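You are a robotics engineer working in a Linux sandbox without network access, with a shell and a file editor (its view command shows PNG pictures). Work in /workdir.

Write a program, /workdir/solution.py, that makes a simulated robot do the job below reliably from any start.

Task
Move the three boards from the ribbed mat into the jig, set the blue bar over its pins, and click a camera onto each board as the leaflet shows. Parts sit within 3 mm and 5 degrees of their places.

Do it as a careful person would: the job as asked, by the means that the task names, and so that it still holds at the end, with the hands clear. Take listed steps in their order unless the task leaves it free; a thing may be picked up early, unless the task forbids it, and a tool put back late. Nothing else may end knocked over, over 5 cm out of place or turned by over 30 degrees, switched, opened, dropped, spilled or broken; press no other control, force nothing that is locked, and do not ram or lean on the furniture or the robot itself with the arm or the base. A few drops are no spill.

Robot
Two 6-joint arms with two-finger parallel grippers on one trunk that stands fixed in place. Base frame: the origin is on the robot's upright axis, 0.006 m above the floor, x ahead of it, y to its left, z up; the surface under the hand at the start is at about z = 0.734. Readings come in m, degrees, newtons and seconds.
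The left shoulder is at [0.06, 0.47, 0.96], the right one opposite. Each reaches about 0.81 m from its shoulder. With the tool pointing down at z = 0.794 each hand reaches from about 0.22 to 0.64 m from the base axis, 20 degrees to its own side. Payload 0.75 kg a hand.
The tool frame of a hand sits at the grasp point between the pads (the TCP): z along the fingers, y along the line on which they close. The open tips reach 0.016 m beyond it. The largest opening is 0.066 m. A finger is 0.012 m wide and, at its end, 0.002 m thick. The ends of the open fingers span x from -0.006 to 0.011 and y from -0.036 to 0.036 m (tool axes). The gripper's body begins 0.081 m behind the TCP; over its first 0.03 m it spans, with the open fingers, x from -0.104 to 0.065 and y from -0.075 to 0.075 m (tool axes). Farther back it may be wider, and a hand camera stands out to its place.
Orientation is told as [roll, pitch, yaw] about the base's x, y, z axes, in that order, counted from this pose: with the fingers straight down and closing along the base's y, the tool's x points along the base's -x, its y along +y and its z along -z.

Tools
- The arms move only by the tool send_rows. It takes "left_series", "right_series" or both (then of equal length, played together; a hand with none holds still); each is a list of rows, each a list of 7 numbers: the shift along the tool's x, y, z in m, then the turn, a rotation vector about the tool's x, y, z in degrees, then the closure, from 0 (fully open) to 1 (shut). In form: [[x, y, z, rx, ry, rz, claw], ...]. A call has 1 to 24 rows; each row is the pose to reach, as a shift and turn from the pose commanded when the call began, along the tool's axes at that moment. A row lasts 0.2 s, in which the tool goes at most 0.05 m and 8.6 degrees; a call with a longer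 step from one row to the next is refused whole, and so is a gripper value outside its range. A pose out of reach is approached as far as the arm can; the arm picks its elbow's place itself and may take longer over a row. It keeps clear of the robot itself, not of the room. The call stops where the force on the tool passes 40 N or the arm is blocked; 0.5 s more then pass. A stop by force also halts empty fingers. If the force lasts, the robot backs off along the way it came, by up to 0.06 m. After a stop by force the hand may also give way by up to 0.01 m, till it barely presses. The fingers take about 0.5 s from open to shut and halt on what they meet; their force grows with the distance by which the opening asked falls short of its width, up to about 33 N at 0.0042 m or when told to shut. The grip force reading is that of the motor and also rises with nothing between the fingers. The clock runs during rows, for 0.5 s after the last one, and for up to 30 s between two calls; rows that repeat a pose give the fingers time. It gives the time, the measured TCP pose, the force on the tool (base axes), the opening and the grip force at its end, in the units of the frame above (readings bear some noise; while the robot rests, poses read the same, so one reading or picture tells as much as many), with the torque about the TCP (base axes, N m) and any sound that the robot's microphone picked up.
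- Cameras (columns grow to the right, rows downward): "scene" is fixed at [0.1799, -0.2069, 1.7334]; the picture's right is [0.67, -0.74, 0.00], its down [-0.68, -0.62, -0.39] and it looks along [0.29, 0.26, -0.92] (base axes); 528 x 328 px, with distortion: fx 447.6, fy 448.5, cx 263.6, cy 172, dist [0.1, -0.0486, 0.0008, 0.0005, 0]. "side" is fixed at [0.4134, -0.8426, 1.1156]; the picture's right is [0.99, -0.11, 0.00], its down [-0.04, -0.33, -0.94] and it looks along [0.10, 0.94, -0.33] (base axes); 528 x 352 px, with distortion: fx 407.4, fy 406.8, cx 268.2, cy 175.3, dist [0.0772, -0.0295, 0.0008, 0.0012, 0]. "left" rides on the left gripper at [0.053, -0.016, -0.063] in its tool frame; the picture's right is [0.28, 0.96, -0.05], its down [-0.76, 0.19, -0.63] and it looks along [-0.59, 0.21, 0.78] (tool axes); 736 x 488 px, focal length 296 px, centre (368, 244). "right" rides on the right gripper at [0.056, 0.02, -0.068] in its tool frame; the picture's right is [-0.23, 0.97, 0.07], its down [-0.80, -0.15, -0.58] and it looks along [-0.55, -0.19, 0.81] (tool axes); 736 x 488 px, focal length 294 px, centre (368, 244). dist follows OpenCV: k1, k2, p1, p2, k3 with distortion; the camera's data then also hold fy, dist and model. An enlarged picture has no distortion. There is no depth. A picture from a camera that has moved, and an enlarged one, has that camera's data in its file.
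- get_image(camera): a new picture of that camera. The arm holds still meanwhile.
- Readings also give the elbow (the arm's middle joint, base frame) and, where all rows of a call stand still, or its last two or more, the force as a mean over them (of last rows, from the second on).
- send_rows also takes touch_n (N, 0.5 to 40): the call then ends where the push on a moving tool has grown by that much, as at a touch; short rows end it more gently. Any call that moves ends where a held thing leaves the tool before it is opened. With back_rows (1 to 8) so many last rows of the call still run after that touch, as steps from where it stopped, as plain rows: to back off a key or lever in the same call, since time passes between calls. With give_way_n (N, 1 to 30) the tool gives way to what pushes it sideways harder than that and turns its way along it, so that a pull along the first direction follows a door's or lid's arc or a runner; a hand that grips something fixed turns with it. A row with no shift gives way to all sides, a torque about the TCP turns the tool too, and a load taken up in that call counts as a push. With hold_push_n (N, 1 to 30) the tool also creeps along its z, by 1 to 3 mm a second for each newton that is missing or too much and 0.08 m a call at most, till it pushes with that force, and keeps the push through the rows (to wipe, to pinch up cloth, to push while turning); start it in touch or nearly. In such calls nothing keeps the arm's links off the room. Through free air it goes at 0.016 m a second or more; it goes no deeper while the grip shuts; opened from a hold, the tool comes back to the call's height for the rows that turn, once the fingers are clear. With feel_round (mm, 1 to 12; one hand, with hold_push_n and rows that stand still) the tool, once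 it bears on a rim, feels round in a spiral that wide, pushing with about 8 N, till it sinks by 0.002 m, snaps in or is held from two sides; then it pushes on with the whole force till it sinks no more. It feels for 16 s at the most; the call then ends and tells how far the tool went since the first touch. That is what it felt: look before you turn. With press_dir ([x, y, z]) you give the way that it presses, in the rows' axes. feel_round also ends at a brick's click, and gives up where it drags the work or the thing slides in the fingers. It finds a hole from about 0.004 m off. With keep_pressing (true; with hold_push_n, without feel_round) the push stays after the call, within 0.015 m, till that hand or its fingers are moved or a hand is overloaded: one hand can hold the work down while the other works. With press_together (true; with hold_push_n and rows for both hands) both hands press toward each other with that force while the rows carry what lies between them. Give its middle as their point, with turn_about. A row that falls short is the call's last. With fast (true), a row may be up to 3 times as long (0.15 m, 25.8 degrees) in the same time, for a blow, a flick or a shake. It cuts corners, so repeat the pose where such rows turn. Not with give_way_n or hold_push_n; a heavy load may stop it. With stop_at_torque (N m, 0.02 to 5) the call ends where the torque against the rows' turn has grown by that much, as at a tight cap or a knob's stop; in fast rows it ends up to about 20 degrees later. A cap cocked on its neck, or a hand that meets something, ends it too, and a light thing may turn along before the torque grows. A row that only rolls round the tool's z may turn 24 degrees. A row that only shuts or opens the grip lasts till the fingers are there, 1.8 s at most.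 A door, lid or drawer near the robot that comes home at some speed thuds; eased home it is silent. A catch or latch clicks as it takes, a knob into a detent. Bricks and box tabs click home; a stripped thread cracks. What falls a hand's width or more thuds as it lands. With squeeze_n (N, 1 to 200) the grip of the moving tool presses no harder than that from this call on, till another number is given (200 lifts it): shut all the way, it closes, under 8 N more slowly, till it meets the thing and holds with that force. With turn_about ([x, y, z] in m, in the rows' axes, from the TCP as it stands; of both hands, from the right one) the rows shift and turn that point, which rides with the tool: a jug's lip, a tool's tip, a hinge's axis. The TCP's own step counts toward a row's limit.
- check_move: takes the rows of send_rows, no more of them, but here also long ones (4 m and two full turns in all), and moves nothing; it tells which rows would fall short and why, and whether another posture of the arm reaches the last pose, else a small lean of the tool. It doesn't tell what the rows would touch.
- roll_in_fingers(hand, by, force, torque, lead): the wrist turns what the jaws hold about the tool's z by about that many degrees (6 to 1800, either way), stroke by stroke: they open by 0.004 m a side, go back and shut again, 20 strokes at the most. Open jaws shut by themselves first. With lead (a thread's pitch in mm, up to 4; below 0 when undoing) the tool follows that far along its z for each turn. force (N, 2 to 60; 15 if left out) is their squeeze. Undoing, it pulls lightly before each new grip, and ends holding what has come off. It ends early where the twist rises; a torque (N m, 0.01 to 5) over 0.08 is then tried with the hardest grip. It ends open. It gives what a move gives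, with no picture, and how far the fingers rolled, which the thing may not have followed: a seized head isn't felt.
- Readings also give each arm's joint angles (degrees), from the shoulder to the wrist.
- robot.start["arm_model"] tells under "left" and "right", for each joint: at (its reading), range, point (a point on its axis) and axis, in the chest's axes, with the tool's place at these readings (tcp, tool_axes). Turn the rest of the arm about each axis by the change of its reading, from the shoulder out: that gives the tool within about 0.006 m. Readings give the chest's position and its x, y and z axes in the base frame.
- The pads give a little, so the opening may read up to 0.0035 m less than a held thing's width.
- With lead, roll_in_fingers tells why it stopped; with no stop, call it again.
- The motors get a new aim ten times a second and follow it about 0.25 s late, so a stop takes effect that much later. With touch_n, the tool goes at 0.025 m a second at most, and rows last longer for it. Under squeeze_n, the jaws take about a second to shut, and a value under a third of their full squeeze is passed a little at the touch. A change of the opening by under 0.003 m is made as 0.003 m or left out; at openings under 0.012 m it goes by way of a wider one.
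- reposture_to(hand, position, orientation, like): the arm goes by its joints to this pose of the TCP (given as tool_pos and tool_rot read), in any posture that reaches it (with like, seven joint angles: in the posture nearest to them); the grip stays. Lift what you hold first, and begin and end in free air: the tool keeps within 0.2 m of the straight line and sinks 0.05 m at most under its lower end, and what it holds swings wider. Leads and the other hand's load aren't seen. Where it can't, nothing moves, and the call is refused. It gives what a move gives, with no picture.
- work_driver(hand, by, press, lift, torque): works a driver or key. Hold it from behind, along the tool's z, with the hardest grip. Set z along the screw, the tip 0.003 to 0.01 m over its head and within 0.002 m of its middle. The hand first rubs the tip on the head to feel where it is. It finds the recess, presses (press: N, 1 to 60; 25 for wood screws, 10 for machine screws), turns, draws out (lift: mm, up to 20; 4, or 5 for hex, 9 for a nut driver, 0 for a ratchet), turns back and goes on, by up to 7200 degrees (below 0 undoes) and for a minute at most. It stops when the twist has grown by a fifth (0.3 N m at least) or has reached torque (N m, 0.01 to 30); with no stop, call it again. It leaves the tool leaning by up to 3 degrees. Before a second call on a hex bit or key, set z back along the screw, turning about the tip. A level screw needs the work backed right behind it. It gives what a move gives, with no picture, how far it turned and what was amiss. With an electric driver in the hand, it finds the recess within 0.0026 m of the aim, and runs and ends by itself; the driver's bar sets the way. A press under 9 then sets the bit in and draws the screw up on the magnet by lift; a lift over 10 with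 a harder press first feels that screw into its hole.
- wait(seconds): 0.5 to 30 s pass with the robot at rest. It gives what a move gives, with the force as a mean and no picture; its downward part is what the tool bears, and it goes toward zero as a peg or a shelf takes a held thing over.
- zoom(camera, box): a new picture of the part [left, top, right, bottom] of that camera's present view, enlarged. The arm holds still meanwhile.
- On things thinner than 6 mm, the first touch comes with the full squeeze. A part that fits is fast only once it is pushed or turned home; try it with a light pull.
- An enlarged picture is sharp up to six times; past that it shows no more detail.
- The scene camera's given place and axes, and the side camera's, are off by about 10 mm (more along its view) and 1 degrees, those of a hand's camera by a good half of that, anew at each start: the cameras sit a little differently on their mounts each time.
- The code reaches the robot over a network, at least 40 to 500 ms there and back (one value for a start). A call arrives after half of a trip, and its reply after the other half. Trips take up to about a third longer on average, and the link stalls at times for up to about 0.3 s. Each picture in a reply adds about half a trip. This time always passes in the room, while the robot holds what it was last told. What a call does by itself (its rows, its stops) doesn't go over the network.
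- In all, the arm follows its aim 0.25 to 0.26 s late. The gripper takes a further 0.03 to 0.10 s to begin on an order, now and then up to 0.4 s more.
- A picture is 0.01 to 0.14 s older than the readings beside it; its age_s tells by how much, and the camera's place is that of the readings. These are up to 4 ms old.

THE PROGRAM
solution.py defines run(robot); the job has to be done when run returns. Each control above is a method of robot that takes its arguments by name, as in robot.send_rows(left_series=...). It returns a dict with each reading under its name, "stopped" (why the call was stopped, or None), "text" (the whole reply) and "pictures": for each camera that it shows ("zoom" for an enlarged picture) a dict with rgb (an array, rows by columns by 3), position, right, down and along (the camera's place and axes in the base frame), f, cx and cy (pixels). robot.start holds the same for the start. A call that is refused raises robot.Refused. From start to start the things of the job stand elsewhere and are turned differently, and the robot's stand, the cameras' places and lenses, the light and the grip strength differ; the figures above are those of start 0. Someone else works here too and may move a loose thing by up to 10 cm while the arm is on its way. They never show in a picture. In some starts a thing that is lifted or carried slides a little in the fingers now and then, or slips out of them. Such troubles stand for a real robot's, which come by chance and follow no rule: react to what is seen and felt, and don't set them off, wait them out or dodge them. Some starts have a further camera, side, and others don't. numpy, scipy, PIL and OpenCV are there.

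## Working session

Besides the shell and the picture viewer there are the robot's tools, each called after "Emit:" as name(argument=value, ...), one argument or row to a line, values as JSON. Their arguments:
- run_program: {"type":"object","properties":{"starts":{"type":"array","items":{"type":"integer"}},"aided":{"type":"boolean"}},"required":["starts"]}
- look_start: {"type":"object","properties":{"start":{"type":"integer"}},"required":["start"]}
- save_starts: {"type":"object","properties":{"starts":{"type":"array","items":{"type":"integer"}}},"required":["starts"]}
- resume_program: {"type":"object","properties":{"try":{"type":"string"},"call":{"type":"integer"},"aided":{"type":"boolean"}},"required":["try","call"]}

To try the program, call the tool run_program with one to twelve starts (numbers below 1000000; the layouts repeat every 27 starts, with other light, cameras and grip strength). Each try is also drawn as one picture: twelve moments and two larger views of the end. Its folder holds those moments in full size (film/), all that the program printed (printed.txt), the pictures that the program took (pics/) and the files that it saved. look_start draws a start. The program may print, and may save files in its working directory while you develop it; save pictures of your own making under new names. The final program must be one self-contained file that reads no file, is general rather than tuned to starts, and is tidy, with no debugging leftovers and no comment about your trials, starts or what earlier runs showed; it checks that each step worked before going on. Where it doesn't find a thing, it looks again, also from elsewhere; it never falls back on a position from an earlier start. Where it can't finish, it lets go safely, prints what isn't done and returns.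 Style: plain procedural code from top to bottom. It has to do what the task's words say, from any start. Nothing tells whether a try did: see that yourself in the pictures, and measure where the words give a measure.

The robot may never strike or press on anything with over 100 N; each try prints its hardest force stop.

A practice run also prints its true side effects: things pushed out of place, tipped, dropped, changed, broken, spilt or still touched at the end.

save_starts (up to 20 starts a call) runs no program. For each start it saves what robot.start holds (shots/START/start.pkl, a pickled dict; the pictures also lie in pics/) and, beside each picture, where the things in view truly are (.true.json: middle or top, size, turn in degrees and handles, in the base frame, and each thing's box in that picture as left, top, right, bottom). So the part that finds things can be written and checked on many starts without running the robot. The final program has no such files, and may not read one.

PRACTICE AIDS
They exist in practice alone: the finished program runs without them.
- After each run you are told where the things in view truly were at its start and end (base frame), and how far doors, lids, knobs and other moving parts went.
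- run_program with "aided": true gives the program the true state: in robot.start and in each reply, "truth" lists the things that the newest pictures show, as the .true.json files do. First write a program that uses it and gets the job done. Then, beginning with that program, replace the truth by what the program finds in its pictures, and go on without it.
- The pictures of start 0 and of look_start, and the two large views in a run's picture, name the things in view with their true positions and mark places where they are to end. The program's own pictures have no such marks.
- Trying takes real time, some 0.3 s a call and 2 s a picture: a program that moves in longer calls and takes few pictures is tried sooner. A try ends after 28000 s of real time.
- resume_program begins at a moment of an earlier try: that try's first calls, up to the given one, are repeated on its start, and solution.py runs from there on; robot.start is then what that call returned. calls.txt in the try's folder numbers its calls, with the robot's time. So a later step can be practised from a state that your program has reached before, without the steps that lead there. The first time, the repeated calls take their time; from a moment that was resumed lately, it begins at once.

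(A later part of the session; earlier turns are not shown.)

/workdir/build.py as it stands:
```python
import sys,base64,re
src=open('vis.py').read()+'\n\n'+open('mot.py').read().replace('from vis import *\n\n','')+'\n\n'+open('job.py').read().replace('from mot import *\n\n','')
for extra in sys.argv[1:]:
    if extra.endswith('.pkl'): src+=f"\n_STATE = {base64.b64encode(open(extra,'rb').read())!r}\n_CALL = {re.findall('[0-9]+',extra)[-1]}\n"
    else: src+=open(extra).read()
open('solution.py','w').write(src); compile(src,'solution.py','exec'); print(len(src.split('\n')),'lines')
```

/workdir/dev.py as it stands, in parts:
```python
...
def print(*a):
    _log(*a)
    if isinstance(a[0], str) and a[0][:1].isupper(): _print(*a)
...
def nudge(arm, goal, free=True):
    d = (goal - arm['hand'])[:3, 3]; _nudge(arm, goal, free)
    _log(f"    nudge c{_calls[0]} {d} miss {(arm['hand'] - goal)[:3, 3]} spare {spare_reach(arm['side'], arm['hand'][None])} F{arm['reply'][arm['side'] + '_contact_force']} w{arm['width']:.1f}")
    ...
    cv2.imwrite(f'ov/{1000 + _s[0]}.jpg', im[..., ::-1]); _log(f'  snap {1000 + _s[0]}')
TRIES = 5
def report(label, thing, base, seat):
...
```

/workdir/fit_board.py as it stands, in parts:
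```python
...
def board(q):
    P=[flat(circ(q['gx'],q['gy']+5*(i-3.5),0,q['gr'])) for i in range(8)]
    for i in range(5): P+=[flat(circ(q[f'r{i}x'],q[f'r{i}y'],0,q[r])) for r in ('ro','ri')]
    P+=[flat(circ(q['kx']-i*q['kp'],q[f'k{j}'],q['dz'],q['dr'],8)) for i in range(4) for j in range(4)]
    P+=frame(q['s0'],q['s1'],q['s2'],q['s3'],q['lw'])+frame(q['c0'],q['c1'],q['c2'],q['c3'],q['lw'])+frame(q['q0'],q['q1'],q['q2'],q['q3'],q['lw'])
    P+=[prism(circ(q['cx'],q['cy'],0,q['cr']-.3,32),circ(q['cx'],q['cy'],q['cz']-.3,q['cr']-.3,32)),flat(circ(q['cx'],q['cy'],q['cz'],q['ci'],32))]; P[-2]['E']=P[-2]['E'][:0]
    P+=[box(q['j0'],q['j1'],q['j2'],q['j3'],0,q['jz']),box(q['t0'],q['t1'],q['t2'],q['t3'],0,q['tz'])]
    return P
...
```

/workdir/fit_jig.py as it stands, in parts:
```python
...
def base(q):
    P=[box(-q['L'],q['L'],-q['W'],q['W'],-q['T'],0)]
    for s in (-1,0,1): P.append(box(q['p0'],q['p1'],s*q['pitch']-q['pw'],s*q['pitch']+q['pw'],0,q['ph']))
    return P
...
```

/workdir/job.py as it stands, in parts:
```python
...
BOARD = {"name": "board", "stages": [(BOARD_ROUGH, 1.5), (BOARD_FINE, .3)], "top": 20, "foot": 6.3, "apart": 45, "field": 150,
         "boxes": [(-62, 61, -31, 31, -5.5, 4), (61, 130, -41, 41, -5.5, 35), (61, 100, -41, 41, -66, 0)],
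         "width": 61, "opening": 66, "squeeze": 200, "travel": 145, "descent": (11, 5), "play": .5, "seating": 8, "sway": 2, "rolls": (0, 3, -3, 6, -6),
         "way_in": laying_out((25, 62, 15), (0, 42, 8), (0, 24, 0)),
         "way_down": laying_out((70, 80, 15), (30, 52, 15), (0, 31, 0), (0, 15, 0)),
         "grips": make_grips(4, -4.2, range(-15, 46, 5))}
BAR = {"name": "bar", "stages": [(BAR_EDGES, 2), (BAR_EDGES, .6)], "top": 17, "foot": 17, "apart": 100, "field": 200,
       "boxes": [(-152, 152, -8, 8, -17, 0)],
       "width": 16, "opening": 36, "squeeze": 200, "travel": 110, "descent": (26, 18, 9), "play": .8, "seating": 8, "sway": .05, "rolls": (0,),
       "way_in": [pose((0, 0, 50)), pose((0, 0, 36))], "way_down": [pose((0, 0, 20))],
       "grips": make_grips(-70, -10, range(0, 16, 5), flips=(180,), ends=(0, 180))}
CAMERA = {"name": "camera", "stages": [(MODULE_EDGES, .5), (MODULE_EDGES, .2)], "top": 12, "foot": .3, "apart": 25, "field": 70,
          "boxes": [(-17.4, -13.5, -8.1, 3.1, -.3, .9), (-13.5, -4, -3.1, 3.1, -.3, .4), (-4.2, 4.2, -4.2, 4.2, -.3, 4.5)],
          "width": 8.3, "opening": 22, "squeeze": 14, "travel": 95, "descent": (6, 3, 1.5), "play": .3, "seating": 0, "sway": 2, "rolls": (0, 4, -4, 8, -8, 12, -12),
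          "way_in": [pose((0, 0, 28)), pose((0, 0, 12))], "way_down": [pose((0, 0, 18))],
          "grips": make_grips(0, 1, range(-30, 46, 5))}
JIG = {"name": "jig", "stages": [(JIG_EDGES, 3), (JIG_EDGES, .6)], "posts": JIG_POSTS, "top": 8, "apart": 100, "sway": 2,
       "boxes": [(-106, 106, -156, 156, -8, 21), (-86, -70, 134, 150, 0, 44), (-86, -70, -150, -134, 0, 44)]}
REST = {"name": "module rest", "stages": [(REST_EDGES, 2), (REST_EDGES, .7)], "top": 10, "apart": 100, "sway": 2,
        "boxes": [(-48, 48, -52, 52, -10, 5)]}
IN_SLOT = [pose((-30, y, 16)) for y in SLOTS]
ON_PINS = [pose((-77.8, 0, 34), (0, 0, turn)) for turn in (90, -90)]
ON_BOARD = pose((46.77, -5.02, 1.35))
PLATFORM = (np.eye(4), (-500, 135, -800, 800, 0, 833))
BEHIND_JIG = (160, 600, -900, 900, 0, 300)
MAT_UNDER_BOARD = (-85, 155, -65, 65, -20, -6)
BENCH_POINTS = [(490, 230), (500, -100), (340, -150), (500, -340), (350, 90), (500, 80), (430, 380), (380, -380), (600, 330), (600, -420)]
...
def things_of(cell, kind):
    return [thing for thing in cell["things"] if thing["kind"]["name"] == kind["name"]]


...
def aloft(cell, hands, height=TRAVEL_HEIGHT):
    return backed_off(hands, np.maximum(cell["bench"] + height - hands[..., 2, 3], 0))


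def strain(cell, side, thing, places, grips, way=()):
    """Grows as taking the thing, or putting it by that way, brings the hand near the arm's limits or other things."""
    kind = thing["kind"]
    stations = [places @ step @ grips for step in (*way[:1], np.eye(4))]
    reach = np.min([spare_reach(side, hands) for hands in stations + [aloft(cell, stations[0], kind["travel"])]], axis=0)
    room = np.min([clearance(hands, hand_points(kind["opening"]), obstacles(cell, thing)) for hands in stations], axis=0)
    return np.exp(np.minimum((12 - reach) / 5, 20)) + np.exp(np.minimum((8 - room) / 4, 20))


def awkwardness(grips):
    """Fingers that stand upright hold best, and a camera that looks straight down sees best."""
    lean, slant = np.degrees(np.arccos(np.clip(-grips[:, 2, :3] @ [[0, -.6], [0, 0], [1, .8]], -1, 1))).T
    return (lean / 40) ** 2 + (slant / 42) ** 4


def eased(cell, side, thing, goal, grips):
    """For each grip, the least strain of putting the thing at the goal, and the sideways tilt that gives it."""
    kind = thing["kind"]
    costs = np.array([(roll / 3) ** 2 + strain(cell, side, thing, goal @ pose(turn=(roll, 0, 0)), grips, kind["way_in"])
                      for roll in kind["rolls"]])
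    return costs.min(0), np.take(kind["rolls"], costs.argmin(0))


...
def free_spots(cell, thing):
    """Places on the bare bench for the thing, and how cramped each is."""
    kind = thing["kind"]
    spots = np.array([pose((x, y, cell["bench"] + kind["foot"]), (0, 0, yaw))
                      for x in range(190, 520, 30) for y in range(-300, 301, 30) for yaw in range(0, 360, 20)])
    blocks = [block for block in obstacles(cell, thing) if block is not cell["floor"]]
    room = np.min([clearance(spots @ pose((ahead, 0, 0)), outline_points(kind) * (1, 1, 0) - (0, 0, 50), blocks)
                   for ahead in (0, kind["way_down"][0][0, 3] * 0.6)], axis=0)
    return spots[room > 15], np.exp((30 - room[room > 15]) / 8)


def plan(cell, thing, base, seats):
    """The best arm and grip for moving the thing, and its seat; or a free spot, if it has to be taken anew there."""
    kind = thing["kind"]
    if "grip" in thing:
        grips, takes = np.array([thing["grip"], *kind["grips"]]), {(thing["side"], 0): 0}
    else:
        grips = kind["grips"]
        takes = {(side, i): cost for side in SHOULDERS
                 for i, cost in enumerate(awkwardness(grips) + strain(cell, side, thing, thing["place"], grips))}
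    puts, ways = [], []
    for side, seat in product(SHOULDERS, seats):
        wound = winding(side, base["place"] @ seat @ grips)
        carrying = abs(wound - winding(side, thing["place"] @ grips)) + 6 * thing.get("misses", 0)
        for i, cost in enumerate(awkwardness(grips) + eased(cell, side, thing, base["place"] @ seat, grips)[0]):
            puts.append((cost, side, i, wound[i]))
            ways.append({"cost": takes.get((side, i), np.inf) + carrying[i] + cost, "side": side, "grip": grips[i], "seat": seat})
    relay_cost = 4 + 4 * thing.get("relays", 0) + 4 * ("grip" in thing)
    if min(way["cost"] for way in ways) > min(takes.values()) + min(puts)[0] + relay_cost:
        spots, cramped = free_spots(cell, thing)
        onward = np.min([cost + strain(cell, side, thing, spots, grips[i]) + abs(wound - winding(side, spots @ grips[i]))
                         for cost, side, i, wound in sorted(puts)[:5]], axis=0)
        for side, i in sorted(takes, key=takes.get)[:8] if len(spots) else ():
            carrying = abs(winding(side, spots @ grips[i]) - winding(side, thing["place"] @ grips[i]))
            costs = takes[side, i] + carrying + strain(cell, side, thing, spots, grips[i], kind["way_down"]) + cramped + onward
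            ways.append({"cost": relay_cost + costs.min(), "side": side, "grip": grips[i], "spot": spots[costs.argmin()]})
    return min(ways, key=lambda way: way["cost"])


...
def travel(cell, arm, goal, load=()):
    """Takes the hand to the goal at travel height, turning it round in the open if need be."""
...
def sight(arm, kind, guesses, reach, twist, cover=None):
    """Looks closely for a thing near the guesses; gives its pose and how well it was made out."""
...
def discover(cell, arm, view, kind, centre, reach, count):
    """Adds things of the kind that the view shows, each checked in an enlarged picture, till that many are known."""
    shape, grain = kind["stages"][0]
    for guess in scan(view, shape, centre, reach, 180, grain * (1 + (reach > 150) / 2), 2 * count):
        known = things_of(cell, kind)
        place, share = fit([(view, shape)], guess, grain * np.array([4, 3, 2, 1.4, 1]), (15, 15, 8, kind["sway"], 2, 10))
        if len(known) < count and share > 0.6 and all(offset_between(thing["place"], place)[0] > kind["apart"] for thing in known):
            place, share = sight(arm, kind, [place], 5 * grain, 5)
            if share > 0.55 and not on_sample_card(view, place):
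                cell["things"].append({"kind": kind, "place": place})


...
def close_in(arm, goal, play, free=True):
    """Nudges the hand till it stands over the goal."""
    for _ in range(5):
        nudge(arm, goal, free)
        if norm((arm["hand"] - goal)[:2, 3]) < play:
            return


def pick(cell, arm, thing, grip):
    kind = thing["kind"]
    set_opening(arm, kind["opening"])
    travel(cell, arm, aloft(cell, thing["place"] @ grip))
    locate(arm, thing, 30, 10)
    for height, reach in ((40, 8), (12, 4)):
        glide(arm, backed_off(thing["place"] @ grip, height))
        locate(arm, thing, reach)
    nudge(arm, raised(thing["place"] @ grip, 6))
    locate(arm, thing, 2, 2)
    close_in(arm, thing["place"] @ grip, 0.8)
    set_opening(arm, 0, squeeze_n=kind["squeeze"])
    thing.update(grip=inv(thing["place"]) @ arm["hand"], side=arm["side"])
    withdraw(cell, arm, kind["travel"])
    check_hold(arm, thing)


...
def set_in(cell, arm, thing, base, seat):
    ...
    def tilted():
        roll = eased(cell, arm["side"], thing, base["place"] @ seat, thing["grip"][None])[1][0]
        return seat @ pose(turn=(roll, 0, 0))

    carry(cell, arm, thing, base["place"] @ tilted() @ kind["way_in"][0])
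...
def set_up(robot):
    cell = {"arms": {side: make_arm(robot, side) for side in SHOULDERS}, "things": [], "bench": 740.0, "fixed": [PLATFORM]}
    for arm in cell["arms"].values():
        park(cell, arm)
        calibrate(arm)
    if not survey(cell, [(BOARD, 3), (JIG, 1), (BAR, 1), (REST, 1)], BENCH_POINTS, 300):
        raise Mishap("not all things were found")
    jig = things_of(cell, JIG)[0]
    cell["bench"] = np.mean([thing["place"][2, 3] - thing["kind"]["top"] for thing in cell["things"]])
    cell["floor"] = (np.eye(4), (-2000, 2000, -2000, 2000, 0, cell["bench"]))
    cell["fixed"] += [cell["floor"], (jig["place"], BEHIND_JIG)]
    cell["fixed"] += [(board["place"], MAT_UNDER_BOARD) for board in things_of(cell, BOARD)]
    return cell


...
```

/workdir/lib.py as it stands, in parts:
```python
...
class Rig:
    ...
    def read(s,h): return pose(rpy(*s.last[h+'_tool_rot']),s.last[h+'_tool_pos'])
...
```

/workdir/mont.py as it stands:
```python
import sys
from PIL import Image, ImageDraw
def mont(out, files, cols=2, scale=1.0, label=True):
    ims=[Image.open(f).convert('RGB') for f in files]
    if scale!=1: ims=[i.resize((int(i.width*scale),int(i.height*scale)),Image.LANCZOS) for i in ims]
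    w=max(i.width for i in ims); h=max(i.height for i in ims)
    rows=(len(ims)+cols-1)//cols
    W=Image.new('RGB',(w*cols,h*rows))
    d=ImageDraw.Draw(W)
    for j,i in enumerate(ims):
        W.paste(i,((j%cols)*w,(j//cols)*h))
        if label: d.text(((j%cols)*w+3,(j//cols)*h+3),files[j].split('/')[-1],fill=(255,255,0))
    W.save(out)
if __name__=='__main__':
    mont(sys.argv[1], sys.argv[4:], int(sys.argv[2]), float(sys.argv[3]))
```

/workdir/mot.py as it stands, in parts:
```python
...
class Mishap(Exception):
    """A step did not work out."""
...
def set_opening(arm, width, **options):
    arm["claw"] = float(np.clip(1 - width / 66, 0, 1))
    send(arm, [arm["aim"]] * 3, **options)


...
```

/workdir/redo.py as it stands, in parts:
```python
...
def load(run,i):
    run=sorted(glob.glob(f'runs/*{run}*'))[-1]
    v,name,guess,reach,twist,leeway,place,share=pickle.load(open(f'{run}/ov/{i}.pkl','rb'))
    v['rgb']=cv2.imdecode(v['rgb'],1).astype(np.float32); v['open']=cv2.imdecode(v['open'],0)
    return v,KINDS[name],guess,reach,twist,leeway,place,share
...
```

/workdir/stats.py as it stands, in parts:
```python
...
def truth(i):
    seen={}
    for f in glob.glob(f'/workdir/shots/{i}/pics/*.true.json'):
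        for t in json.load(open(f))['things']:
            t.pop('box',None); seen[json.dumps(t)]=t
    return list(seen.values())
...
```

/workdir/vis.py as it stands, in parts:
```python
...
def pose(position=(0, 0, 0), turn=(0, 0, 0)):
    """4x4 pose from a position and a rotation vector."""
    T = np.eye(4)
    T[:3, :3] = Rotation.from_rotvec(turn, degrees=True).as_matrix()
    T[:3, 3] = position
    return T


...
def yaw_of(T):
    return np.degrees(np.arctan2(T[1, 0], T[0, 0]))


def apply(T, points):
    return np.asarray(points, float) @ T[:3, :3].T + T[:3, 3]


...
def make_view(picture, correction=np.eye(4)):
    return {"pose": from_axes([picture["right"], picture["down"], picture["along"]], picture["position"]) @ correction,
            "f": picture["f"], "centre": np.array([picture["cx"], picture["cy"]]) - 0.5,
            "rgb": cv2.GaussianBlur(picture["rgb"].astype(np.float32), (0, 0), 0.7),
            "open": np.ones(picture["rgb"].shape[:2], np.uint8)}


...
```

View /workdir/v/a.png

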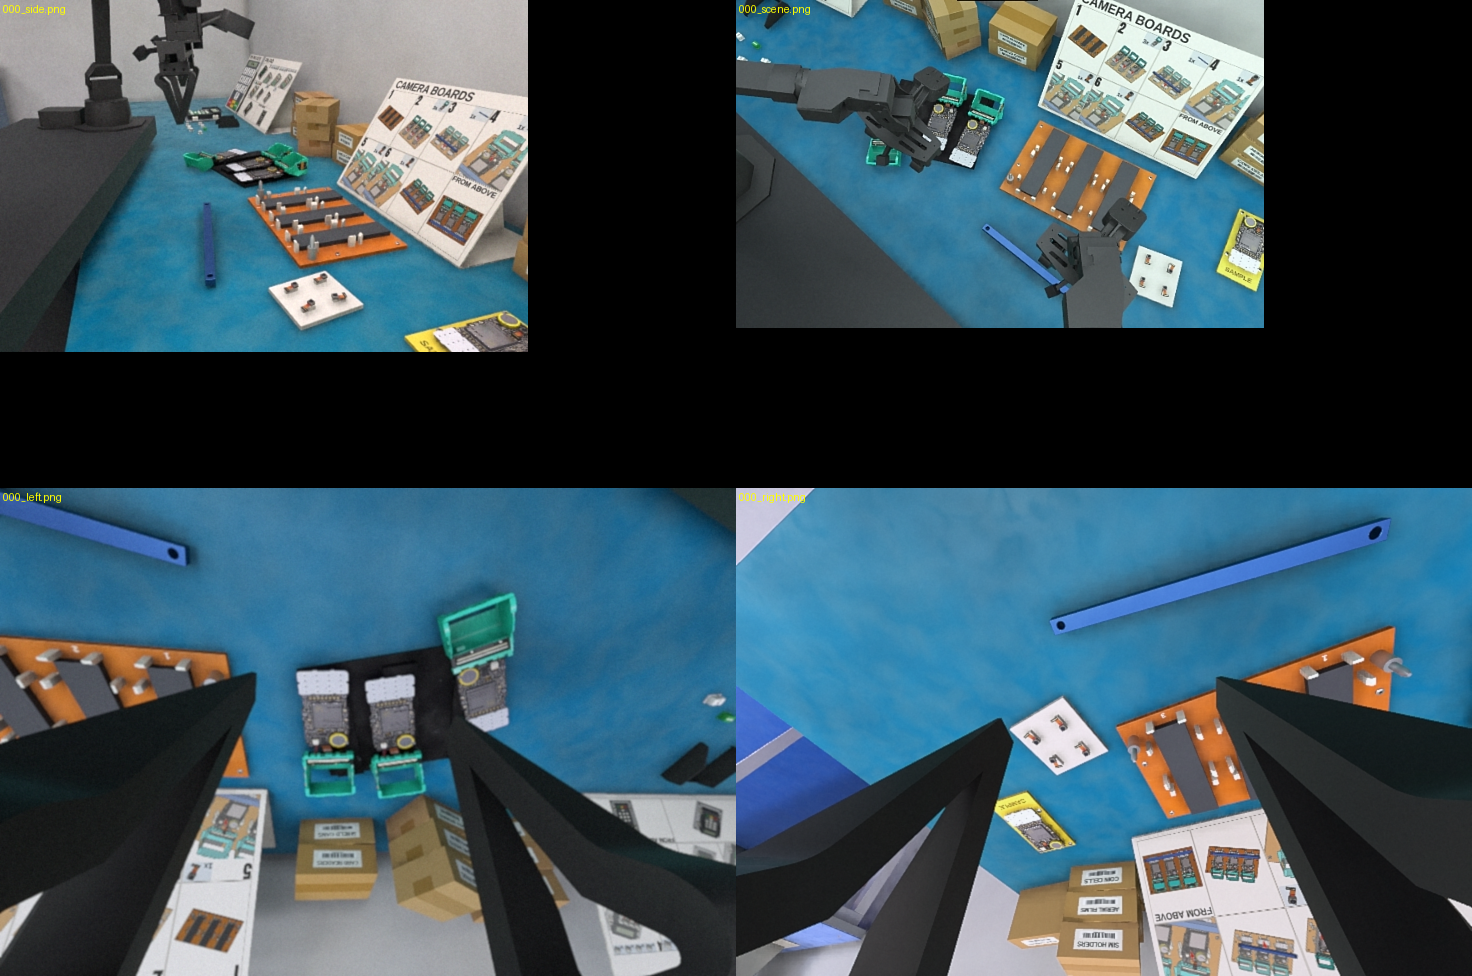

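```bash
cd /workdir && cat > t1.py <<'E'
from job import *
import pickle
np.set_printoptions(suppress=True,precision=1,linewidth=200)
S=pickle.load(open('shots/0/start.pkl','rb'))
for cam,pts in (('side',[(0,275),(80,195),(156,118)]),('side',[(10,351),(155,143)]),('scene',[(0,123),(116,225),(232,328)])):
    p=S['pictures'][cam]; v=make_view(p); o=v['pose'][:3,3]
    K=np.array([[p['f'],0,p['cx']],[0,p.get('fy',p['f']),p['cy']],[0,0,1]])
    for q in pts:
        u=cv2.undistortPoints(np.float32([[q]]),K,np.array(p.get('dist',[0]*5),float))[0,0]
        d=v['pose'][:3,:3]@np.r_[u,1]
        print(cam,q,[ (o+d*(z-o[2])/d[2]) for z in (790,810,833,850)])
E
python t1.py
```

```text
side (0, 275) [array([  94. , -292.6,  790. ]), array([ 113.6, -326.4,  810. ]), array([ 136.2, -365.2,  833. ]), array([ 152.8, -393.9,  850. ])]
side (80, 195) [array([106.3,   9.7, 790. ]), array([125.1, -42.7, 810. ]), array([ 146.8, -102.9,  833. ]), array([ 162.9, -147.4,  850. ])]
side (156, 118) [array([140.4, 854.5, 790. ]), array([157.2, 750.2, 810. ]), array([176.5, 630.4, 833. ]), array([190.7, 541.8, 850. ])]
side (10, 351) [array([ 178.1, -449.7,  790. ]), array([ 192.5, -473.9,  810. ]), array([ 209.2, -501.6,  833. ]), array([ 221.4, -522.1,  850. ])]
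side (155, 143) [array([196.6, 441.5, 790. ]), array([209.9, 362.6, 810. ]), array([225.2, 271.9, 833. ]), array([236.5, 204.9, 850. ])]
scene (0, 123) [array([154.5, 601.7, 790. ]), array([155. , 584.6, 810. ]), array([155.6, 564.8, 833. ]), array([156.1, 550.3, 850. ])]
scene (116, 225) [array([170.5, 215. , 790. ]), array([170.7, 206.1, 810. ]), array([170.9, 195.8, 833. ]), array([171.1, 188.2, 850. ])]
scene (232, 328) [array([ 187.4, -115.7,  790. ]), array([ 187.2, -117.6,  810. ]), array([ 187. , -119.9,  833. ]), array([ 186.9, -121.5,  850. ])]
```

```bash
cd /workdir && cat stats.py | head -30; cat feas.py | head -60; python - <<'E'
import json
for i in range(27):
    t=json.load(open(f'/workdir/shots/{i}/pics/000_scene.true.json'))
    if i==0: print(str(t)[:900])
    break
E
```

```text
import pickle,json,glob,numpy as np,cv2
def ray(p,uv):
    K=np.array([[p['f'],0,p['cx']],[0,p.get('fy',p['f']),p['cy']],[0,0,1]])
    n=cv2.undistortPoints(np.asarray(uv,float).reshape(-1,1,2),K,np.asarray(p.get('dist',np.zeros(5)),float)).reshape(-1,2)
    return n[:,:1]*p['right']+n[:,1:]*p['down']+p['along']
def hit(p,uv,z):
    d=ray(p,uv); return p['position']+d*((z-p['position'][2])/d[:,2:])
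def proj(p,X):
    Y=(X-p['position'])@np.array([p['right'],p['down'],p['along']]).T
    K=np.array([[p['f'],0,p['cx']],[0,p.get('fy',p['f']),p['cy']],[0,0,1]])
    return cv2.projectPoints(Y.reshape(-1,1,3),np.zeros(3),np.zeros(3),K,np.asarray(p.get('dist',np.zeros(5)),float))[0].reshape(-1,2)
def truth(i):
    seen={}
    for f in glob.glob(f'/workdir/shots/{i}/pics/*.true.json'):
        for t in json.load(open(f))['things']:
            t.pop('box',None); seen[json.dumps(t)]=t
    return list(seen.values())
if __name__=='__main__':
  tiles=[]
  for i in range(27):
    s=pickle.load(open(f'shots/{i}/start.pkl','rb')); T=truth(i)
    p=s['pictures']['scene']
    z=[t for t in T if t['name']=='hold-down bar'][0]['foot_top_z'][0]
    xs=np.arange(0.9,0.15,-0.002); ys=np.arange(0.55,-0.55,-0.002)
    X=np.stack(np.broadcast_arrays(xs[:,None],ys[None,:],z+0.01),-1).reshape(-1,3)
    uv=proj(p,X).reshape(len(xs),len(ys),2).astype(np.float32)
    im=cv2.remap(p['rgb'],uv[...,0],uv[...,1],cv2.INTER_LINEAR)
    for sy in (0.47,-0.47):
        cv2.circle(im,(int((0.55-sy)/0.002),int((0.9-0.06)/0.002)),300,(255,255,0),1)
    cv2.putText(im,str(i),(5,25),0,1,(255,0,0),2)
from job import *
import pickle
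J=pickle.load(open('jigs.pkl','rb'))
def rng(ls): return f"{ls[0]:>3}..{ls[-1]:<3}" if len(ls) else "   -    "
def table(kind, point, seatsf, extra):
  for i,(x,y,yaw,z) in enumerate(J):
    jig=pose((x*1000,y*1000,z*1000+8),(0,0,yaw)); out=f"{i:2d} "
    for seat in seatsf:
        for side in SHOULDERS:
            for flip in (0,1):
                ok=[]
                for lean in range(-20,61,5):
                    g=pose(point)@pose(turn=(0,-lean,0))@pose(turn=(0,0,180*flip))@DOWN
                    st=[jig@seat@s@g for s in [np.eye(4)]+extra]
                    if spare_reach(side,np.array(st)).min()>8: ok.append(lean)
                out+=(' L' if side=='left' else ' R')+'nf'[flip]+rng(ok) if ok else ' '*11
        out+='|'
    print(out)
if __name__=='__main__':
  table(BOARD,(24,0,-2.5),IN_SLOT,LAYING_OUT[:2])
  print()
  table(CAMERA,(0,0,2),[s@ON_BOARD for s in IN_SLOT],[pose((0,0,28))])
{'time_s': 0.0, 'things': [{'name': 'terminal board', 'centre': [0.418, 0.369, 0.754], 'size': [0.061, 0.122, 0.011], 'yaw': 130.0, 'tilt': 0, 'foot_top_z': [0.748, 0.759]}, {'name': 'terminal board', 'centre': [0.481, 0.261, 0.754], 'size': [0.061, 0.122, 0.011], 'yaw': -63.0, 'tilt': 0, 'foot_top_z': [0.748, 0.759], 'box': [187, 103, 221, 150]}, {'name': 'terminal board', 'centre': [0.5, 0.171, 0.754], 'size': [0.061, 0.122, 0.011], 'yaw': -72.0, 'tilt': 0, 'foot_top_z': [0.748, 0.76], 'box': [213, 119, 254, 168]}, {'name': 'hold-down bar', 'centre': [0.375, -0.146, 0.743], 'size': [0.304, 0.016, 0.017], 'yaw': 93.0, 'tilt': 0, 'foot_top_z': [0.734, 0.751], 'box': [246, 223, 333, 295]}, {'name': 'scanner camera module', 'centre': [0.503, -0.333, 0.752], 'size': [0.012, 0.022, 0.005], 'yaw': -68.0, 'tilt': 0, 'foot_top_z': [0.749, 0.754], 'box': [403, 276, 410, 288]}, {'name':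 'scanner 
```

```bash
cd /workdir && cat > t1.py <<'E'
from stats import truth
import pickle,numpy as np
J=pickle.load(open('jigs.pkl','rb'))
print({t['name'] for t in truth(0)})
for i in range(27):
    T=truth(i); f=lambda n:[(round(t['centre'][0]*1000),round(t['centre'][1]*1000),round(t.get('yaw',0))) for t in T if n in t['name']]
    print(i,'jig',(round(J[i][0]*1000),round(J[i][1]*1000),round(J[i][2])),'bar',f('hold-down'),'rest',f('rest'),'b',f('terminal board'), len(f('scanner camera')))
E
python t1.py
```

```text
{'hold-down bar', 'module rest', 'ribbed foam mat', 'terminal board', 'scanner camera module', 'first receipt printer', 'third receipt printer', 'second receipt printer'}
0 jig (598, -78, 14) bar [(375, -146, 93)] rest [(535, -344, -70)] b [(418, 369, 130), (481, 261, -63), (500, 171, -72)] 4
1 jig (600, -26, 5) bar [(378, -149, -116)] rest [] b [(411, 338, -77), (417, 236, 95), (432, 141, -83)] 4
2 jig (550, -140, -8) bar [(368, 8, 93)] rest [(399, -373, -88)] b [(563, 262, -89), (557, 159, 68), (534, 57, 75)] 4
3 jig (596, -18, 0) bar [(355, -35, 102)] rest [(499, -303, -108)] b [(490, 364, -77), (506, 283, 112), (564, 165, 97)] 4
4 jig (560, 18, 5) bar [(333, 98, -89)] rest [(563, -233, -108)] b [(461, 450, 119), (493, 359, 114), (524, 255, -44)] 4
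5 jig (550, 8, 5) bar [(399, -64, -86)] rest [(516, -268, -47)] b [(403, 427, 129), (457, 343, 120), (516, 266, 123)] 4
6 jig (610, -216, 8) bar [(433, -313, 140)] rest [(610, -456, -107)] b [(508, 247, 86), (494, 163, -91), (475, 69, 80)] 4
7 jig (564, -138, -4) bar [(389, -327, -84)] rest [(545, -400, -89)] b [(425, 294, 75), (429, 200, 91), (425, 100, 95)] 4
8 jig (572, -170, 5) bar [(372, -268, -55)] rest [(585, -445, -81)] b [(383, 241, 82), (390, 158, 90), (372, 79, -91)] 4
9 jig (540, -150, -10) bar [(358, -275, -11)] rest [(422, -389, -46)] b [(566, 341, 71), (558, 234, 69), (519, 149, 83)] 4
10 jig (560, -246, -12) bar [(243, -226, -107)] rest [(532, -472, -65)] b [(471, 200, 89), (457, 100, 87), (474, -5, 106)] 4
11 jig (534, -58, -5) bar [(342, -108, 53)] rest [(453, -305, -95)] b [(495, 341, 73), (471, 247, 100), (466, 154, -87)] 4
12 jig (546, -150, -8) bar [(348, 104, 75)] rest [(534, -412, -124)] b [(528, 283, 75), (546, 175, 81), (539, 96, 82)] 4
13 jig (582, 12, 2) bar [(329, -70, -32)] rest [(460, -284, -99)] b [(431, 408, 102), (494, 324, 93), (504, 249, -85)] 4
14 jig (548, -196, -4) bar [(352, -240, 71)] rest [(505, -422, -84)] b [(518, 286, 64), (489, 171, 72), (432, 88, 80)] 4
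15 jig (610, 34, 0) bar [(341, -12, -106)] rest [(479, -226, -95)] b [(469, 460, 101), (478, 382, 101), (511, 270, 93)] 3
16 jig (522, -86, -10) bar [(305, -229, -84)] rest [(484, -360, -76)] b [(532, 316, 94), (530, 200, -86), (521, 104, 79)] 4
17 jig (552, -74, -8) bar [(322, -106, 73)] rest [] b [(622, 333, 66), (611, 256, 69), (573, 149, 69)] 4
18 jig (598, -176, -2) bar [(367, -320, 92)] rest [(592, -444, -91)] b [(542, 242, 50), (498, 162, -135), (446, 94, -132)] 4
19 jig (546, -62, -6) bar [(298, -53, 36)] rest [(573, -297, -103)] b [(577, 315, 63), (566, 224, 82), (567, 120, -86)] 4
20 jig (562, -16, 9) bar [(313, -39, -76)] rest [(486, -275, -66)] b [(469, 413, 80), (458, 315, 81), (470, 198, -97)] 4
21 jig (546, -162, -4) bar [(355, -304, -102)] rest [(473, -424, -108)] b [(466, 261, 80), (466, 170, 88), (475, 61, 96)] 4
22 jig (538, -174, -13) bar [(354, -195, 99)] rest [(455, -392, -151)] b [(482, 271, -90), (462, 185, 88), (486, 76, -88)] 4
23 jig (522, -236, -14) bar [(360, -241, 93)] rest [(455, -453, -128)] b [(619, 233, -133), (542, 173, 33), (484, 77, 42)] 4
24 jig (588, -88, 5) bar [(380, -60, -93)] rest [(459, -310, -138)] b [(527, 359, 95), (563, 250, 99), (544, 154, -71)] 4
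25 jig (534, -196, -8) bar [(332, -301, 74)] rest [(512, -434, -71)] b [(507, 274, 63), (464, 189, 81), (466, 77, 82)] 4
26 jig (594, -4, 4) bar [(406, -52, -87)] rest [(514, -291, -71)] b [(376, 375, 92), (395, 284, 99), (418, 162, 111)] 4
```

```bash
cd /workdir && python - <<'E'
s=open('job.py').read()
s=s.replace("(-500, 135, -800, 800, 0, 833)","(-500, 185, -800, 800, 0, 842)")
s=s.replace('''def eased(cell, side, thing, goal, grips):
    """For each grip, the least strain of putting the thing at the goal, and the sideways tilt that gives it."""
    kind = thing["kind"]
    costs = np.array([(roll / 3) ** 2 + strain(cell, side, thing, goal @ pose(turn=(roll, 0, 0)), grips, kind["way_in"])
                      for roll in kind["rolls"]])
    return costs.min(0), np.take(kind["rolls"], costs.argmin(0))
''','''def eased(cell, side, thing, place, grips, way=()):
    """For each grip, the least strain with the thing at the place, and the sideways tilt that gives it."""
    rolls = thing["kind"]["rolls"]
    tilts = np.array([pose(turn=(roll, 0, 0)) for roll in rolls])
    costs = np.array([(roll / 3) ** 2 + strain(cell, side, thing, place @ tilt, grips, way) for roll, tilt in zip(rolls, tilts)])
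    return costs.min(0), tilts[costs.argmin(0)]
''')
s=s.replace('''awkwardness(grips) + strain(cell, side, thing, thing["place"], grips))}''','''awkwardness(grips) + eased(cell, side, thing, thing["place"], grips)[0])}''')
s=s.replace('''eased(cell, side, thing, base["place"] @ seat, grips)[0]):''','''eased(cell, side, thing, base["place"] @ seat, grips, kind["way_in"])[0]):''')
s=s.replace('''        roll = eased(cell, arm["side"], thing, base["place"] @ seat, thing["grip"][None])[1][0]
        return seat @ pose(turn=(roll, 0, 0))
''','''        return seat @ eased(cell, arm["side"], thing, base["place"] @ seat, thing["grip"][None], kind["way_in"])[1][0]
''')
s=s.replace('''    kind = thing["kind"]
    set_opening(arm, kind["opening"])
    travel(cell, arm, aloft(cell, thing["place"] @ grip))''','''    kind = thing["kind"]
    tilt = eased(cell, arm["side"], thing, thing["place"], grip[None])[1][0]
    grip = tilt @ grip
    set_opening(arm, kind["opening"])
    travel(cell, arm, aloft(cell, thing["place"] @ grip))''')
s=s.replace('''    close_in(arm, thing["place"] @ grip, 0.8)
    set_opening(arm, 0, squeeze_n=kind["squeeze"])
    thing.update(grip=inv(thing["place"]) @ arm["hand"], side=arm["side"])''','''    close_in(arm, thing["place"] @ grip, 0.8)
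    set_opening(arm, 0, squeeze_n=kind["squeeze"])
    thing.update(grip=inv(thing["place"] @ tilt) @ arm["hand"], side=arm["side"])''')
s=s.replace('''        nudge(arm, goal, free)
        if norm((arm["hand"] - goal)[:2, 3]) < play:
            return
''','''        nudge(arm, goal, free)
        if arm["hand"][2, 3] > goal[2, 3] + 8:
            raise Mishap("the hand's way down is blocked")
        if norm((arm["hand"] - goal)[:2, 3]) < play:
            return
''')
s=s.replace('"sway": .05, "rolls": (0,),','"sway": .05, "rolls": (0, 5, -5, 10, -10, 15, -15),')
s=s.replace("place, share = sight(arm, kind, [place], 5 * grain, 5)","place, share = sight(arm, kind, [place, place @ pose(turn=(0, 0, 180))], 5 * grain, 5)")
open('job.py','w').write(s)
E
cat > dry.py <<'E'
from job import *
from stats import truth
import pickle,sys
np.set_printoptions(suppress=True,precision=0,linewidth=200)
J=pickle.load(open('jigs.pkl','rb'))
def make(i):
    T=truth(i); x,y,yaw,z=J[i]; b=z*1000
    f=lambda n:[t for t in T if n in t['name']]
    P=lambda t,z,off=0:pose((t['centre'][0]*1000,t['centre'][1]*1000,z),(0,0,t['yaw']+off))
    things=[{'kind':JIG,'place':pose((x*1000,y*1000,b+8),(0,0,yaw))}]
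    for t in f('terminal board'):
        p=P(t,b+24,90); pr=[np.array(r['centre'][:2])*1000 for r in f('printer')]
        if min(norm(apply(p,(95,0,0))[:2]-q) for q in pr)>min(norm(apply(p,(-95,0,0))[:2]-q) for q in pr): p=P(t,b+24,-90)
        things.append({'kind':BOARD,'place':p})
    things+=[{'kind':BAR,'place':P(t,b+17)} for t in f('hold-down')]
    mods=[{'kind':CAMERA,'place':P(t,b+15,90)@pose((6.6,0,0))} for t in f('scanner camera')]
    r=f('module rest'); things.append({'kind':REST,'place':P(r[0],b+10) if r else pose((*np.mean([m['place'][:2,3] for m in mods],0),b+10))})
    things+=mods
    cell={'things':things,'bench':b,'fixed':[PLATFORM]}
    cell["floor"] = (np.eye(4), (-2000, 2000, -2000, 2000, 0, b))
    cell["fixed"] += [cell["floor"], (things[0]["place"], BEHIND_JIG)]+[(t["place"], MAT_UNDER_BOARD) for t in things_of(cell, BOARD)]
    return cell
def dry(cell,kind,base,seats):
    thing=None; out=''
    for _ in range(4):
        things=[thing] if thing else [t for t in things_of(cell,kind) if 'seat' not in t]
        way,thing=min(((plan(cell,t,base,seats),t) for t in things),key=lambda p:p[0]['cost']); g=way['grip']
        out+=f"{way['side'][0].upper()}{np.degrees(np.arctan2(g[0, 2], -g[2, 2])):.0f}{'f' if g[0,0]>0 else 'n'}"
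        if 'spot' in way: thing['place']=way['spot']; thing['relays']=thing.get('relays',0)+1; out+=f"({way['spot'][0,3]:.0f},{way['spot'][1,3]:.0f})>"
        else: thing['place']=base['place']@way['seat']; thing['seat']=way['seat']; return thing,out+f"={way['cost']:.0f}"
    return thing,out+'FAIL'
if __name__=='__main__':
  for i in eval(sys.argv[1]):
    cell=make(i); jig=cell['things'][0]; o=[]; bs=[]
    for seat in IN_SLOT: b,s=dry(cell,BOARD,jig,[seat]); bs.append(b); o.append(s)
    o.append('|'+dry(cell,BAR,jig,ON_PINS)[1]+'|')
    for b in bs: o.append(dry(cell,CAMERA,b,[ON_BOARD])[1])
    print(i,*o,flush=True)
E
time python dry.py "range(27)"
```

```text
0 L15f(280,30)>R35f=8 L10f(280,0)>R20f=3 L10f(280,0)>R15f=3 |R15f=0| R45f=14 R-10n(430,-150)>R35f=3 R25f=5
1 L25f=3 L-15n(310,-60)>R35f=5 L20f(340,-60)>R15f=2 |R-15n=1| R5f(340,-120)>L40f=6 R45f=10 R30f=3
2 L5n(280,-60)>R25f=3 L-5f(280,0)>R10f=2 L-15f(280,-60)>R-10n=1 |R15f=0| R40f=4 R20f=2 R10f=2
3 L25f=3 L20f(280,-120)>R40f=11 L-10f(280,-90)>R20f=2 |R15f=1| R-15n(340,-120)>L40f=4 R45f=20 R30f=2
4 L10f=1 L35f=6 L25f(280,-120)>R15f=2 |L10f=1| R15f(370,-30)>L20f=1 R15f(370,0)>L45f=13 R25f=4
5 L15f=2 L30f=7 L15f(310,-60)>R15f=1 |R-15n=1| R10f(340,-60)>L25f=1 R45f=12 R25f=2
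6 L20f(310,-90)>R10f=1 L0n(280,-30)>R0n=2 L0n(280,-30)>R-5n=2 |R-5n=1| R25f=1 R20f=1 R-10n(340,-210)>R30f=3
7 L15f(280,-90)>R25f=3 L15f(280,-90)>R10f=1 L20f(280,-90)>R10f=1 |R-15n=1| R40f=5 R20f=2 R15f=2
8 R20f=7 R-15n=10244166 L25f(250,-240)>R-15n=16 |R-15n=1| R25f=3 R20f=2 R25f=5
9 L-0f(340,-30)>R25f=3 L5f(310,-30)>R10f=1 L-10n(280,30)>R-10n=1 |R-0f=3| R35f=3 R20f=2 R30f=3
10 R-15n(340,-300)>R10f=1 R-15n=271617 R-10n=485165197 |R15f=3| R20f=2 R20f=2 R15f=3
11 L20f=2 L10f(280,30)>R15f=2 L10f(280,0)>R-5n=1 |R-5n=2| R15f(340,-90)>L35f=2 R25f=1 R20f=1
12 L10f(280,150)>R25f=5 L-5f(280,150)>R30f=4 L-15n(250,0)>R-10n=18 |R15f=1| R35f=3 R20f=1 R20f=1
13 L15f=2 L35f=11 L10f(340,30)>R20f=3 |R-15n=1| R-15n(370,-60)>L30f=2 R15f(370,30)>L45f=29 R30f=3
14 L10f(280,-60)>R15f=1 L10f(280,-60)>R10f=1 L5f(280,-60)>R10f=1 |R-5n=1| R15f=3 R20f=3 R-10n(340,-30)>R20f=1
15 L15f=2 L35f=10 L15f(280,120)>R30f=6 |L15f=1| R-15n(340,-90)>L30f=2 R15f(340,-120)>L45f=24 R10f(280,-300)>R40f=7
16 L25f=2 L10f(280,60)>R20f=3 L-5f(280,60)>R5n=3 |R-10n=1| R-15n(340,-120)>L40f=4 R20f=1 R15f=5
17 L-5f(310,210)>L25f=3 L-5f(280,60)>R20f=3 L-10f(280,60)>R5n=3 |R10f=1| R15f(370,0)>L45f=6 R25f=2 R20f=1
18 L-10f(340,-60)>R25f=3 L0n(280,30)>R5f=2 L0n(280,60)>R-5n=2 |R15f=1| R-10n(370,-60)>R35f=3 R15f=2 R5f=4
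19 L25f=3 L5f(310,120)>R25f=3 L-0f(310,90)>R20f=2 |R-5n=1| R15f(370,0)>L40f=4 R30f=2 R25f=3
20 L15f=1 L-15n(400,-60)>R25f=5 L30f(280,-180)>R15f=2 |R-15n=0| R-10n(370,-60)>L30f=2 R35f=6 R20f=2
21 L25f(280,-120)>R15f=2 L-15f(280,-120)>R-5n=2 L-15n(280,-120)>R-10n=1 |R-10n=1| R25f=2 R15f=1 R15f=1
22 L-5n(280,0)>R10f=3 L15f(280,0)>R10f=2 L20f(280,0)>R10f=2 |R-15n=1| R30f=2 R20f=1 R20f=2
23 L-15n(280,-90)>R-5n=2 L-15n(280,-90)>R-10n=1 L-10f(280,-90)>R-10n=1 |R-15n=1| R20f=1 R20f=1 R15f=2
24 L5f(280,-30)>R45f=12 L-15n(280,30)>R20f=3 L10f(280,30)>R5n=3 |R-15n=1| R45f=20 R30f=2 R20f=1
25 L15f(280,-60)>R15f=1 L15f(280,-60)>R10f=1 L-0f(280,-60)>R10f=1 |R-10n=1| R20f=2 R15f=3 R20f=3
26 L20f=2 L30f(310,-120)>R40f=12 L20f(310,-90)>R20f=2 |L15f=1| R-10n(370,-60)>L35f=3 R45f=28 R-10n(370,-60)>R30f=2
real	3m42.707s
user	3m19.441s
sys	0m23.166s
```

```bash
cd /workdir && cat > t1.py <<'E'
from dry import *
np.set_printoptions(suppress=True,precision=0,linewidth=200)
for i in range(27):
    T=truth(i); m=[t for t in T if 'mat' in t['name']]
    if not m: continue
    m=m[0]; M=pose(np.array(m['centre'])*1000,(0,0,m['yaw'])); c=make(i)
    print(i,m['size'],m['foot_top_z'],[(( inv(M)@b['place'])[:2,3].round().tolist(),round(yaw_of(inv(M)@b['place']))) for b in things_of(c,BOARD)])
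E
python t1.py; python mont.py v/a.png 2 1.4 shots/8/pics/000_scene.png shots/10/pics/000_scene.png shots/12/pics/000_scene.png shots/7/pics/000_scene.png
```

```text
0 [0.256, 0.204, 0.014] [0.734, 0.748] [([-109.0, -25.0], -77), ([16.0, -18.0], 90), ([104.0, -42.0], 81)]
1 [0.256, 0.204, 0.014] [0.749, 0.763] [([-92.0, -32.0], 92), ([9.0, -46.0], -96), ([106.0, -49.0], 86)]
2 [0.256, 0.204, 0.014] [0.738, 0.752] [([-96.0, -42.0], 108), ([4.0, -18.0], -95), ([109.0, -10.0], -88)]
3 [0.256, 0.204, 0.014] [0.738, 0.752] [([-100.0, -35.0], 87), ([-18.0, -42.0], -84), ([111.0, -18.0], -99)]
4 [0.256, 0.204, 0.014] [0.743, 0.757] [([-95.0, -45.0], -73), ([0.0, -33.0], -78), ([108.0, -24.0], 124)]
5 [0.256, 0.204, 0.014] [0.735, 0.749] [([-87.0, -28.0], -92), ([12.0, -42.0], -101), ([109.0, -48.0], -98)]
6 [0.256, 0.204, 0.014] [0.741, 0.755] [([-102.0, -35.0], -85), ([-17.0, -36.0], 98), ([79.0, -40.0], -91)]
7 [0.256, 0.204, 0.014] [0.737, 0.751] [([-100.0, -51.0], -96), ([-8.0, -33.0], -80), ([91.0, -21.0], -76)]
8 [0.256, 0.204, 0.014] [0.737, 0.751] [([-85.0, -38.0], -91), ([-4.0, -21.0], -83), ([77.0, -29.0], 96)]
9 [0.256, 0.204, 0.014] [0.741, 0.755] [([-116.0, -40.0], -99), ([-9.0, -29.0], -101), ([81.0, -53.0], -87)]
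10 [0.256, 0.204, 0.014] [0.738, 0.752] [([-98.0, -23.0], -95), ([1.0, -44.0], -97), ([107.0, -35.0], -78)]
11 [0.256, 0.204, 0.014] [0.746, 0.76] [([-97.0, -23.0], -98), ([0.0, -32.0], -71), ([93.0, -23.0], 102)]
12 [0.256, 0.204, 0.014] [0.744, 0.758] [([-108.0, -29.0], -111), ([2.0, -22.0], -105), ([80.0, -38.0], -104)]
14 [0.256, 0.204, 0.014] [0.737, 0.751] [([-111.0, -37.0], -95), ([7.0, -23.0], -87), ([105.0, -47.0], -79)]
16 [0.256, 0.204, 0.014] [0.738, 0.752] [([-100.0, -22.0], -88), ([16.0, -28.0], 92), ([112.0, -40.0], -103)]
18 [0.256, 0.204, 0.014] [0.747, 0.761] [([-88.0, -56.0], -86), ([0.0, -32.0], 89), ([85.0, -22.0], 92)]
19 [0.256, 0.204, 0.014] [0.731, 0.745] [([-91.0, -32.0], -110), ([1.0, -32.0], -91), ([104.0, -18.0], 101)]
21 [0.256, 0.204, 0.014] [0.739, 0.753] [([-94.0, -48.0], -96), ([-3.0, -41.0], -88), ([105.0, -25.0], -80)]
22 [0.256, 0.204, 0.014] [0.74, 0.754] [([-92.0, -32.0], 91), ([-6.0, -50.0], -91), ([102.0, -24.0], 93)]
23 [0.256, 0.204, 0.014] [0.731, 0.745] [([-92.0, -33.0], -88), ([5.0, -45.0], -102), ([114.0, -18.0], -93)]
24 [0.256, 0.204, 0.014] [0.732, 0.746] [([-107.0, -50.0], -89), ([5.0, -21.0], -85), ([99.0, -47.0], 105)]
25 [0.256, 0.204, 0.014] [0.742, 0.756] [([-99.0, -39.0], -96), ([-4.0, -49.0], -78), ([100.0, -7.0], -77)]
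26 [0.256, 0.204, 0.014] [0.74, 0.754] [([-103.0, -29.0], -97), ([-10.0, -25.0], -90), ([114.0, -21.0], -78)]
```

View /workdir/v/a.png

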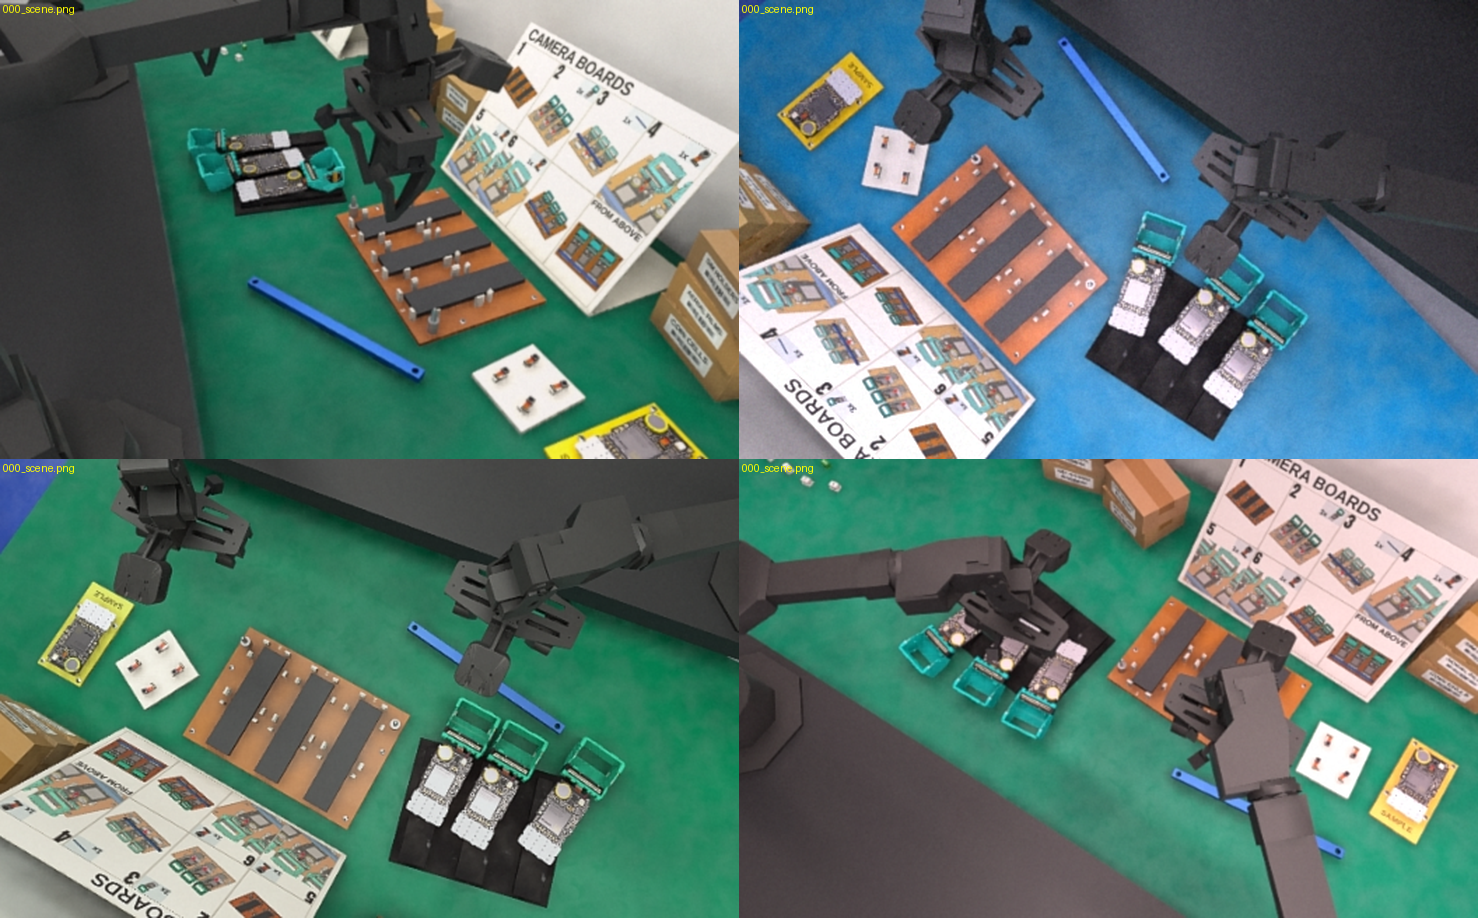

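```bash
cd /workdir && python - <<'E'
s=open('job.py').read()
s=s.replace("MAT_UNDER_BOARD = (-85, 155, -65, 65, -20, -6)","MAT_UNDER_BOARD = (-80, 80, -50, 50, -20, -6)")
s=s.replace('''[(board["place"], MAT_UNDER_BOARD) for board in things_of(cell, BOARD)]''','''[(pose((ahead, 0, 0)) @ board["place"], MAT_UNDER_BOARD) for board in things_of(cell, BOARD) for ahead in (0, 60)]''')
s=s.replace("for x in range(190, 520, 30) for y in range(-300, 301, 30) for yaw in range(0, 360, 20)])","for x in range(250, 480, 20) for y in range(-300, 301, 25) for yaw in range(0, 360, 15)])")
open('job.py','w').write(s)
s=open('dry.py').read()
s=s.replace('''[(t["place"], MAT_UNDER_BOARD) for t in things_of(cell, BOARD)]''','''[(pose((a,0,0))@t["place"], MAT_UNDER_BOARD) for t in things_of(cell, BOARD) for a in (0,60)]''')
open('dry.py','w').write(s)
E
sed -i 's/^TRIES = 5/TRIES = 6/' dev.py; python build.py dev.py; time python dry.py "(8,10,12,7,2)"
```

```text
1015 lines
8 R20f=7 L5f(290,-50)>R0n=2 L5f(290,-50)>R-10n=1 |R-15n=1| R25f=3 R20f=2 R25f=5
10 R-15n(330,-300)>R10f=1 L5f(270,25)>R-5n=2 L15f(290,50)>R10f=2 |R15f=3| R20f=2 R20f=2 R15f=3
12 L10f(270,150)>R25f=4 L-5f(270,125)>R20f=3 L-15n(270,125)>R20f=3 |R15f=1| R35f=3 R20f=1 R20f=1
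7 L15f(290,-75)>R25f=3 L10f(310,-50)>R10f=1 L15f(310,-50)>R10f=1 |R-15n=1| R40f=5 R20f=2 R15f=2
2 L15f(290,-75)>R25f=3 L-5f(290,0)>R5f=1 L-15f(270,-75)>R-10n=2 |R15f=0| R40f=4 R20f=2 R10f=2
real	0m48.801s
user	0m42.969s
sys	0m5.990s
```

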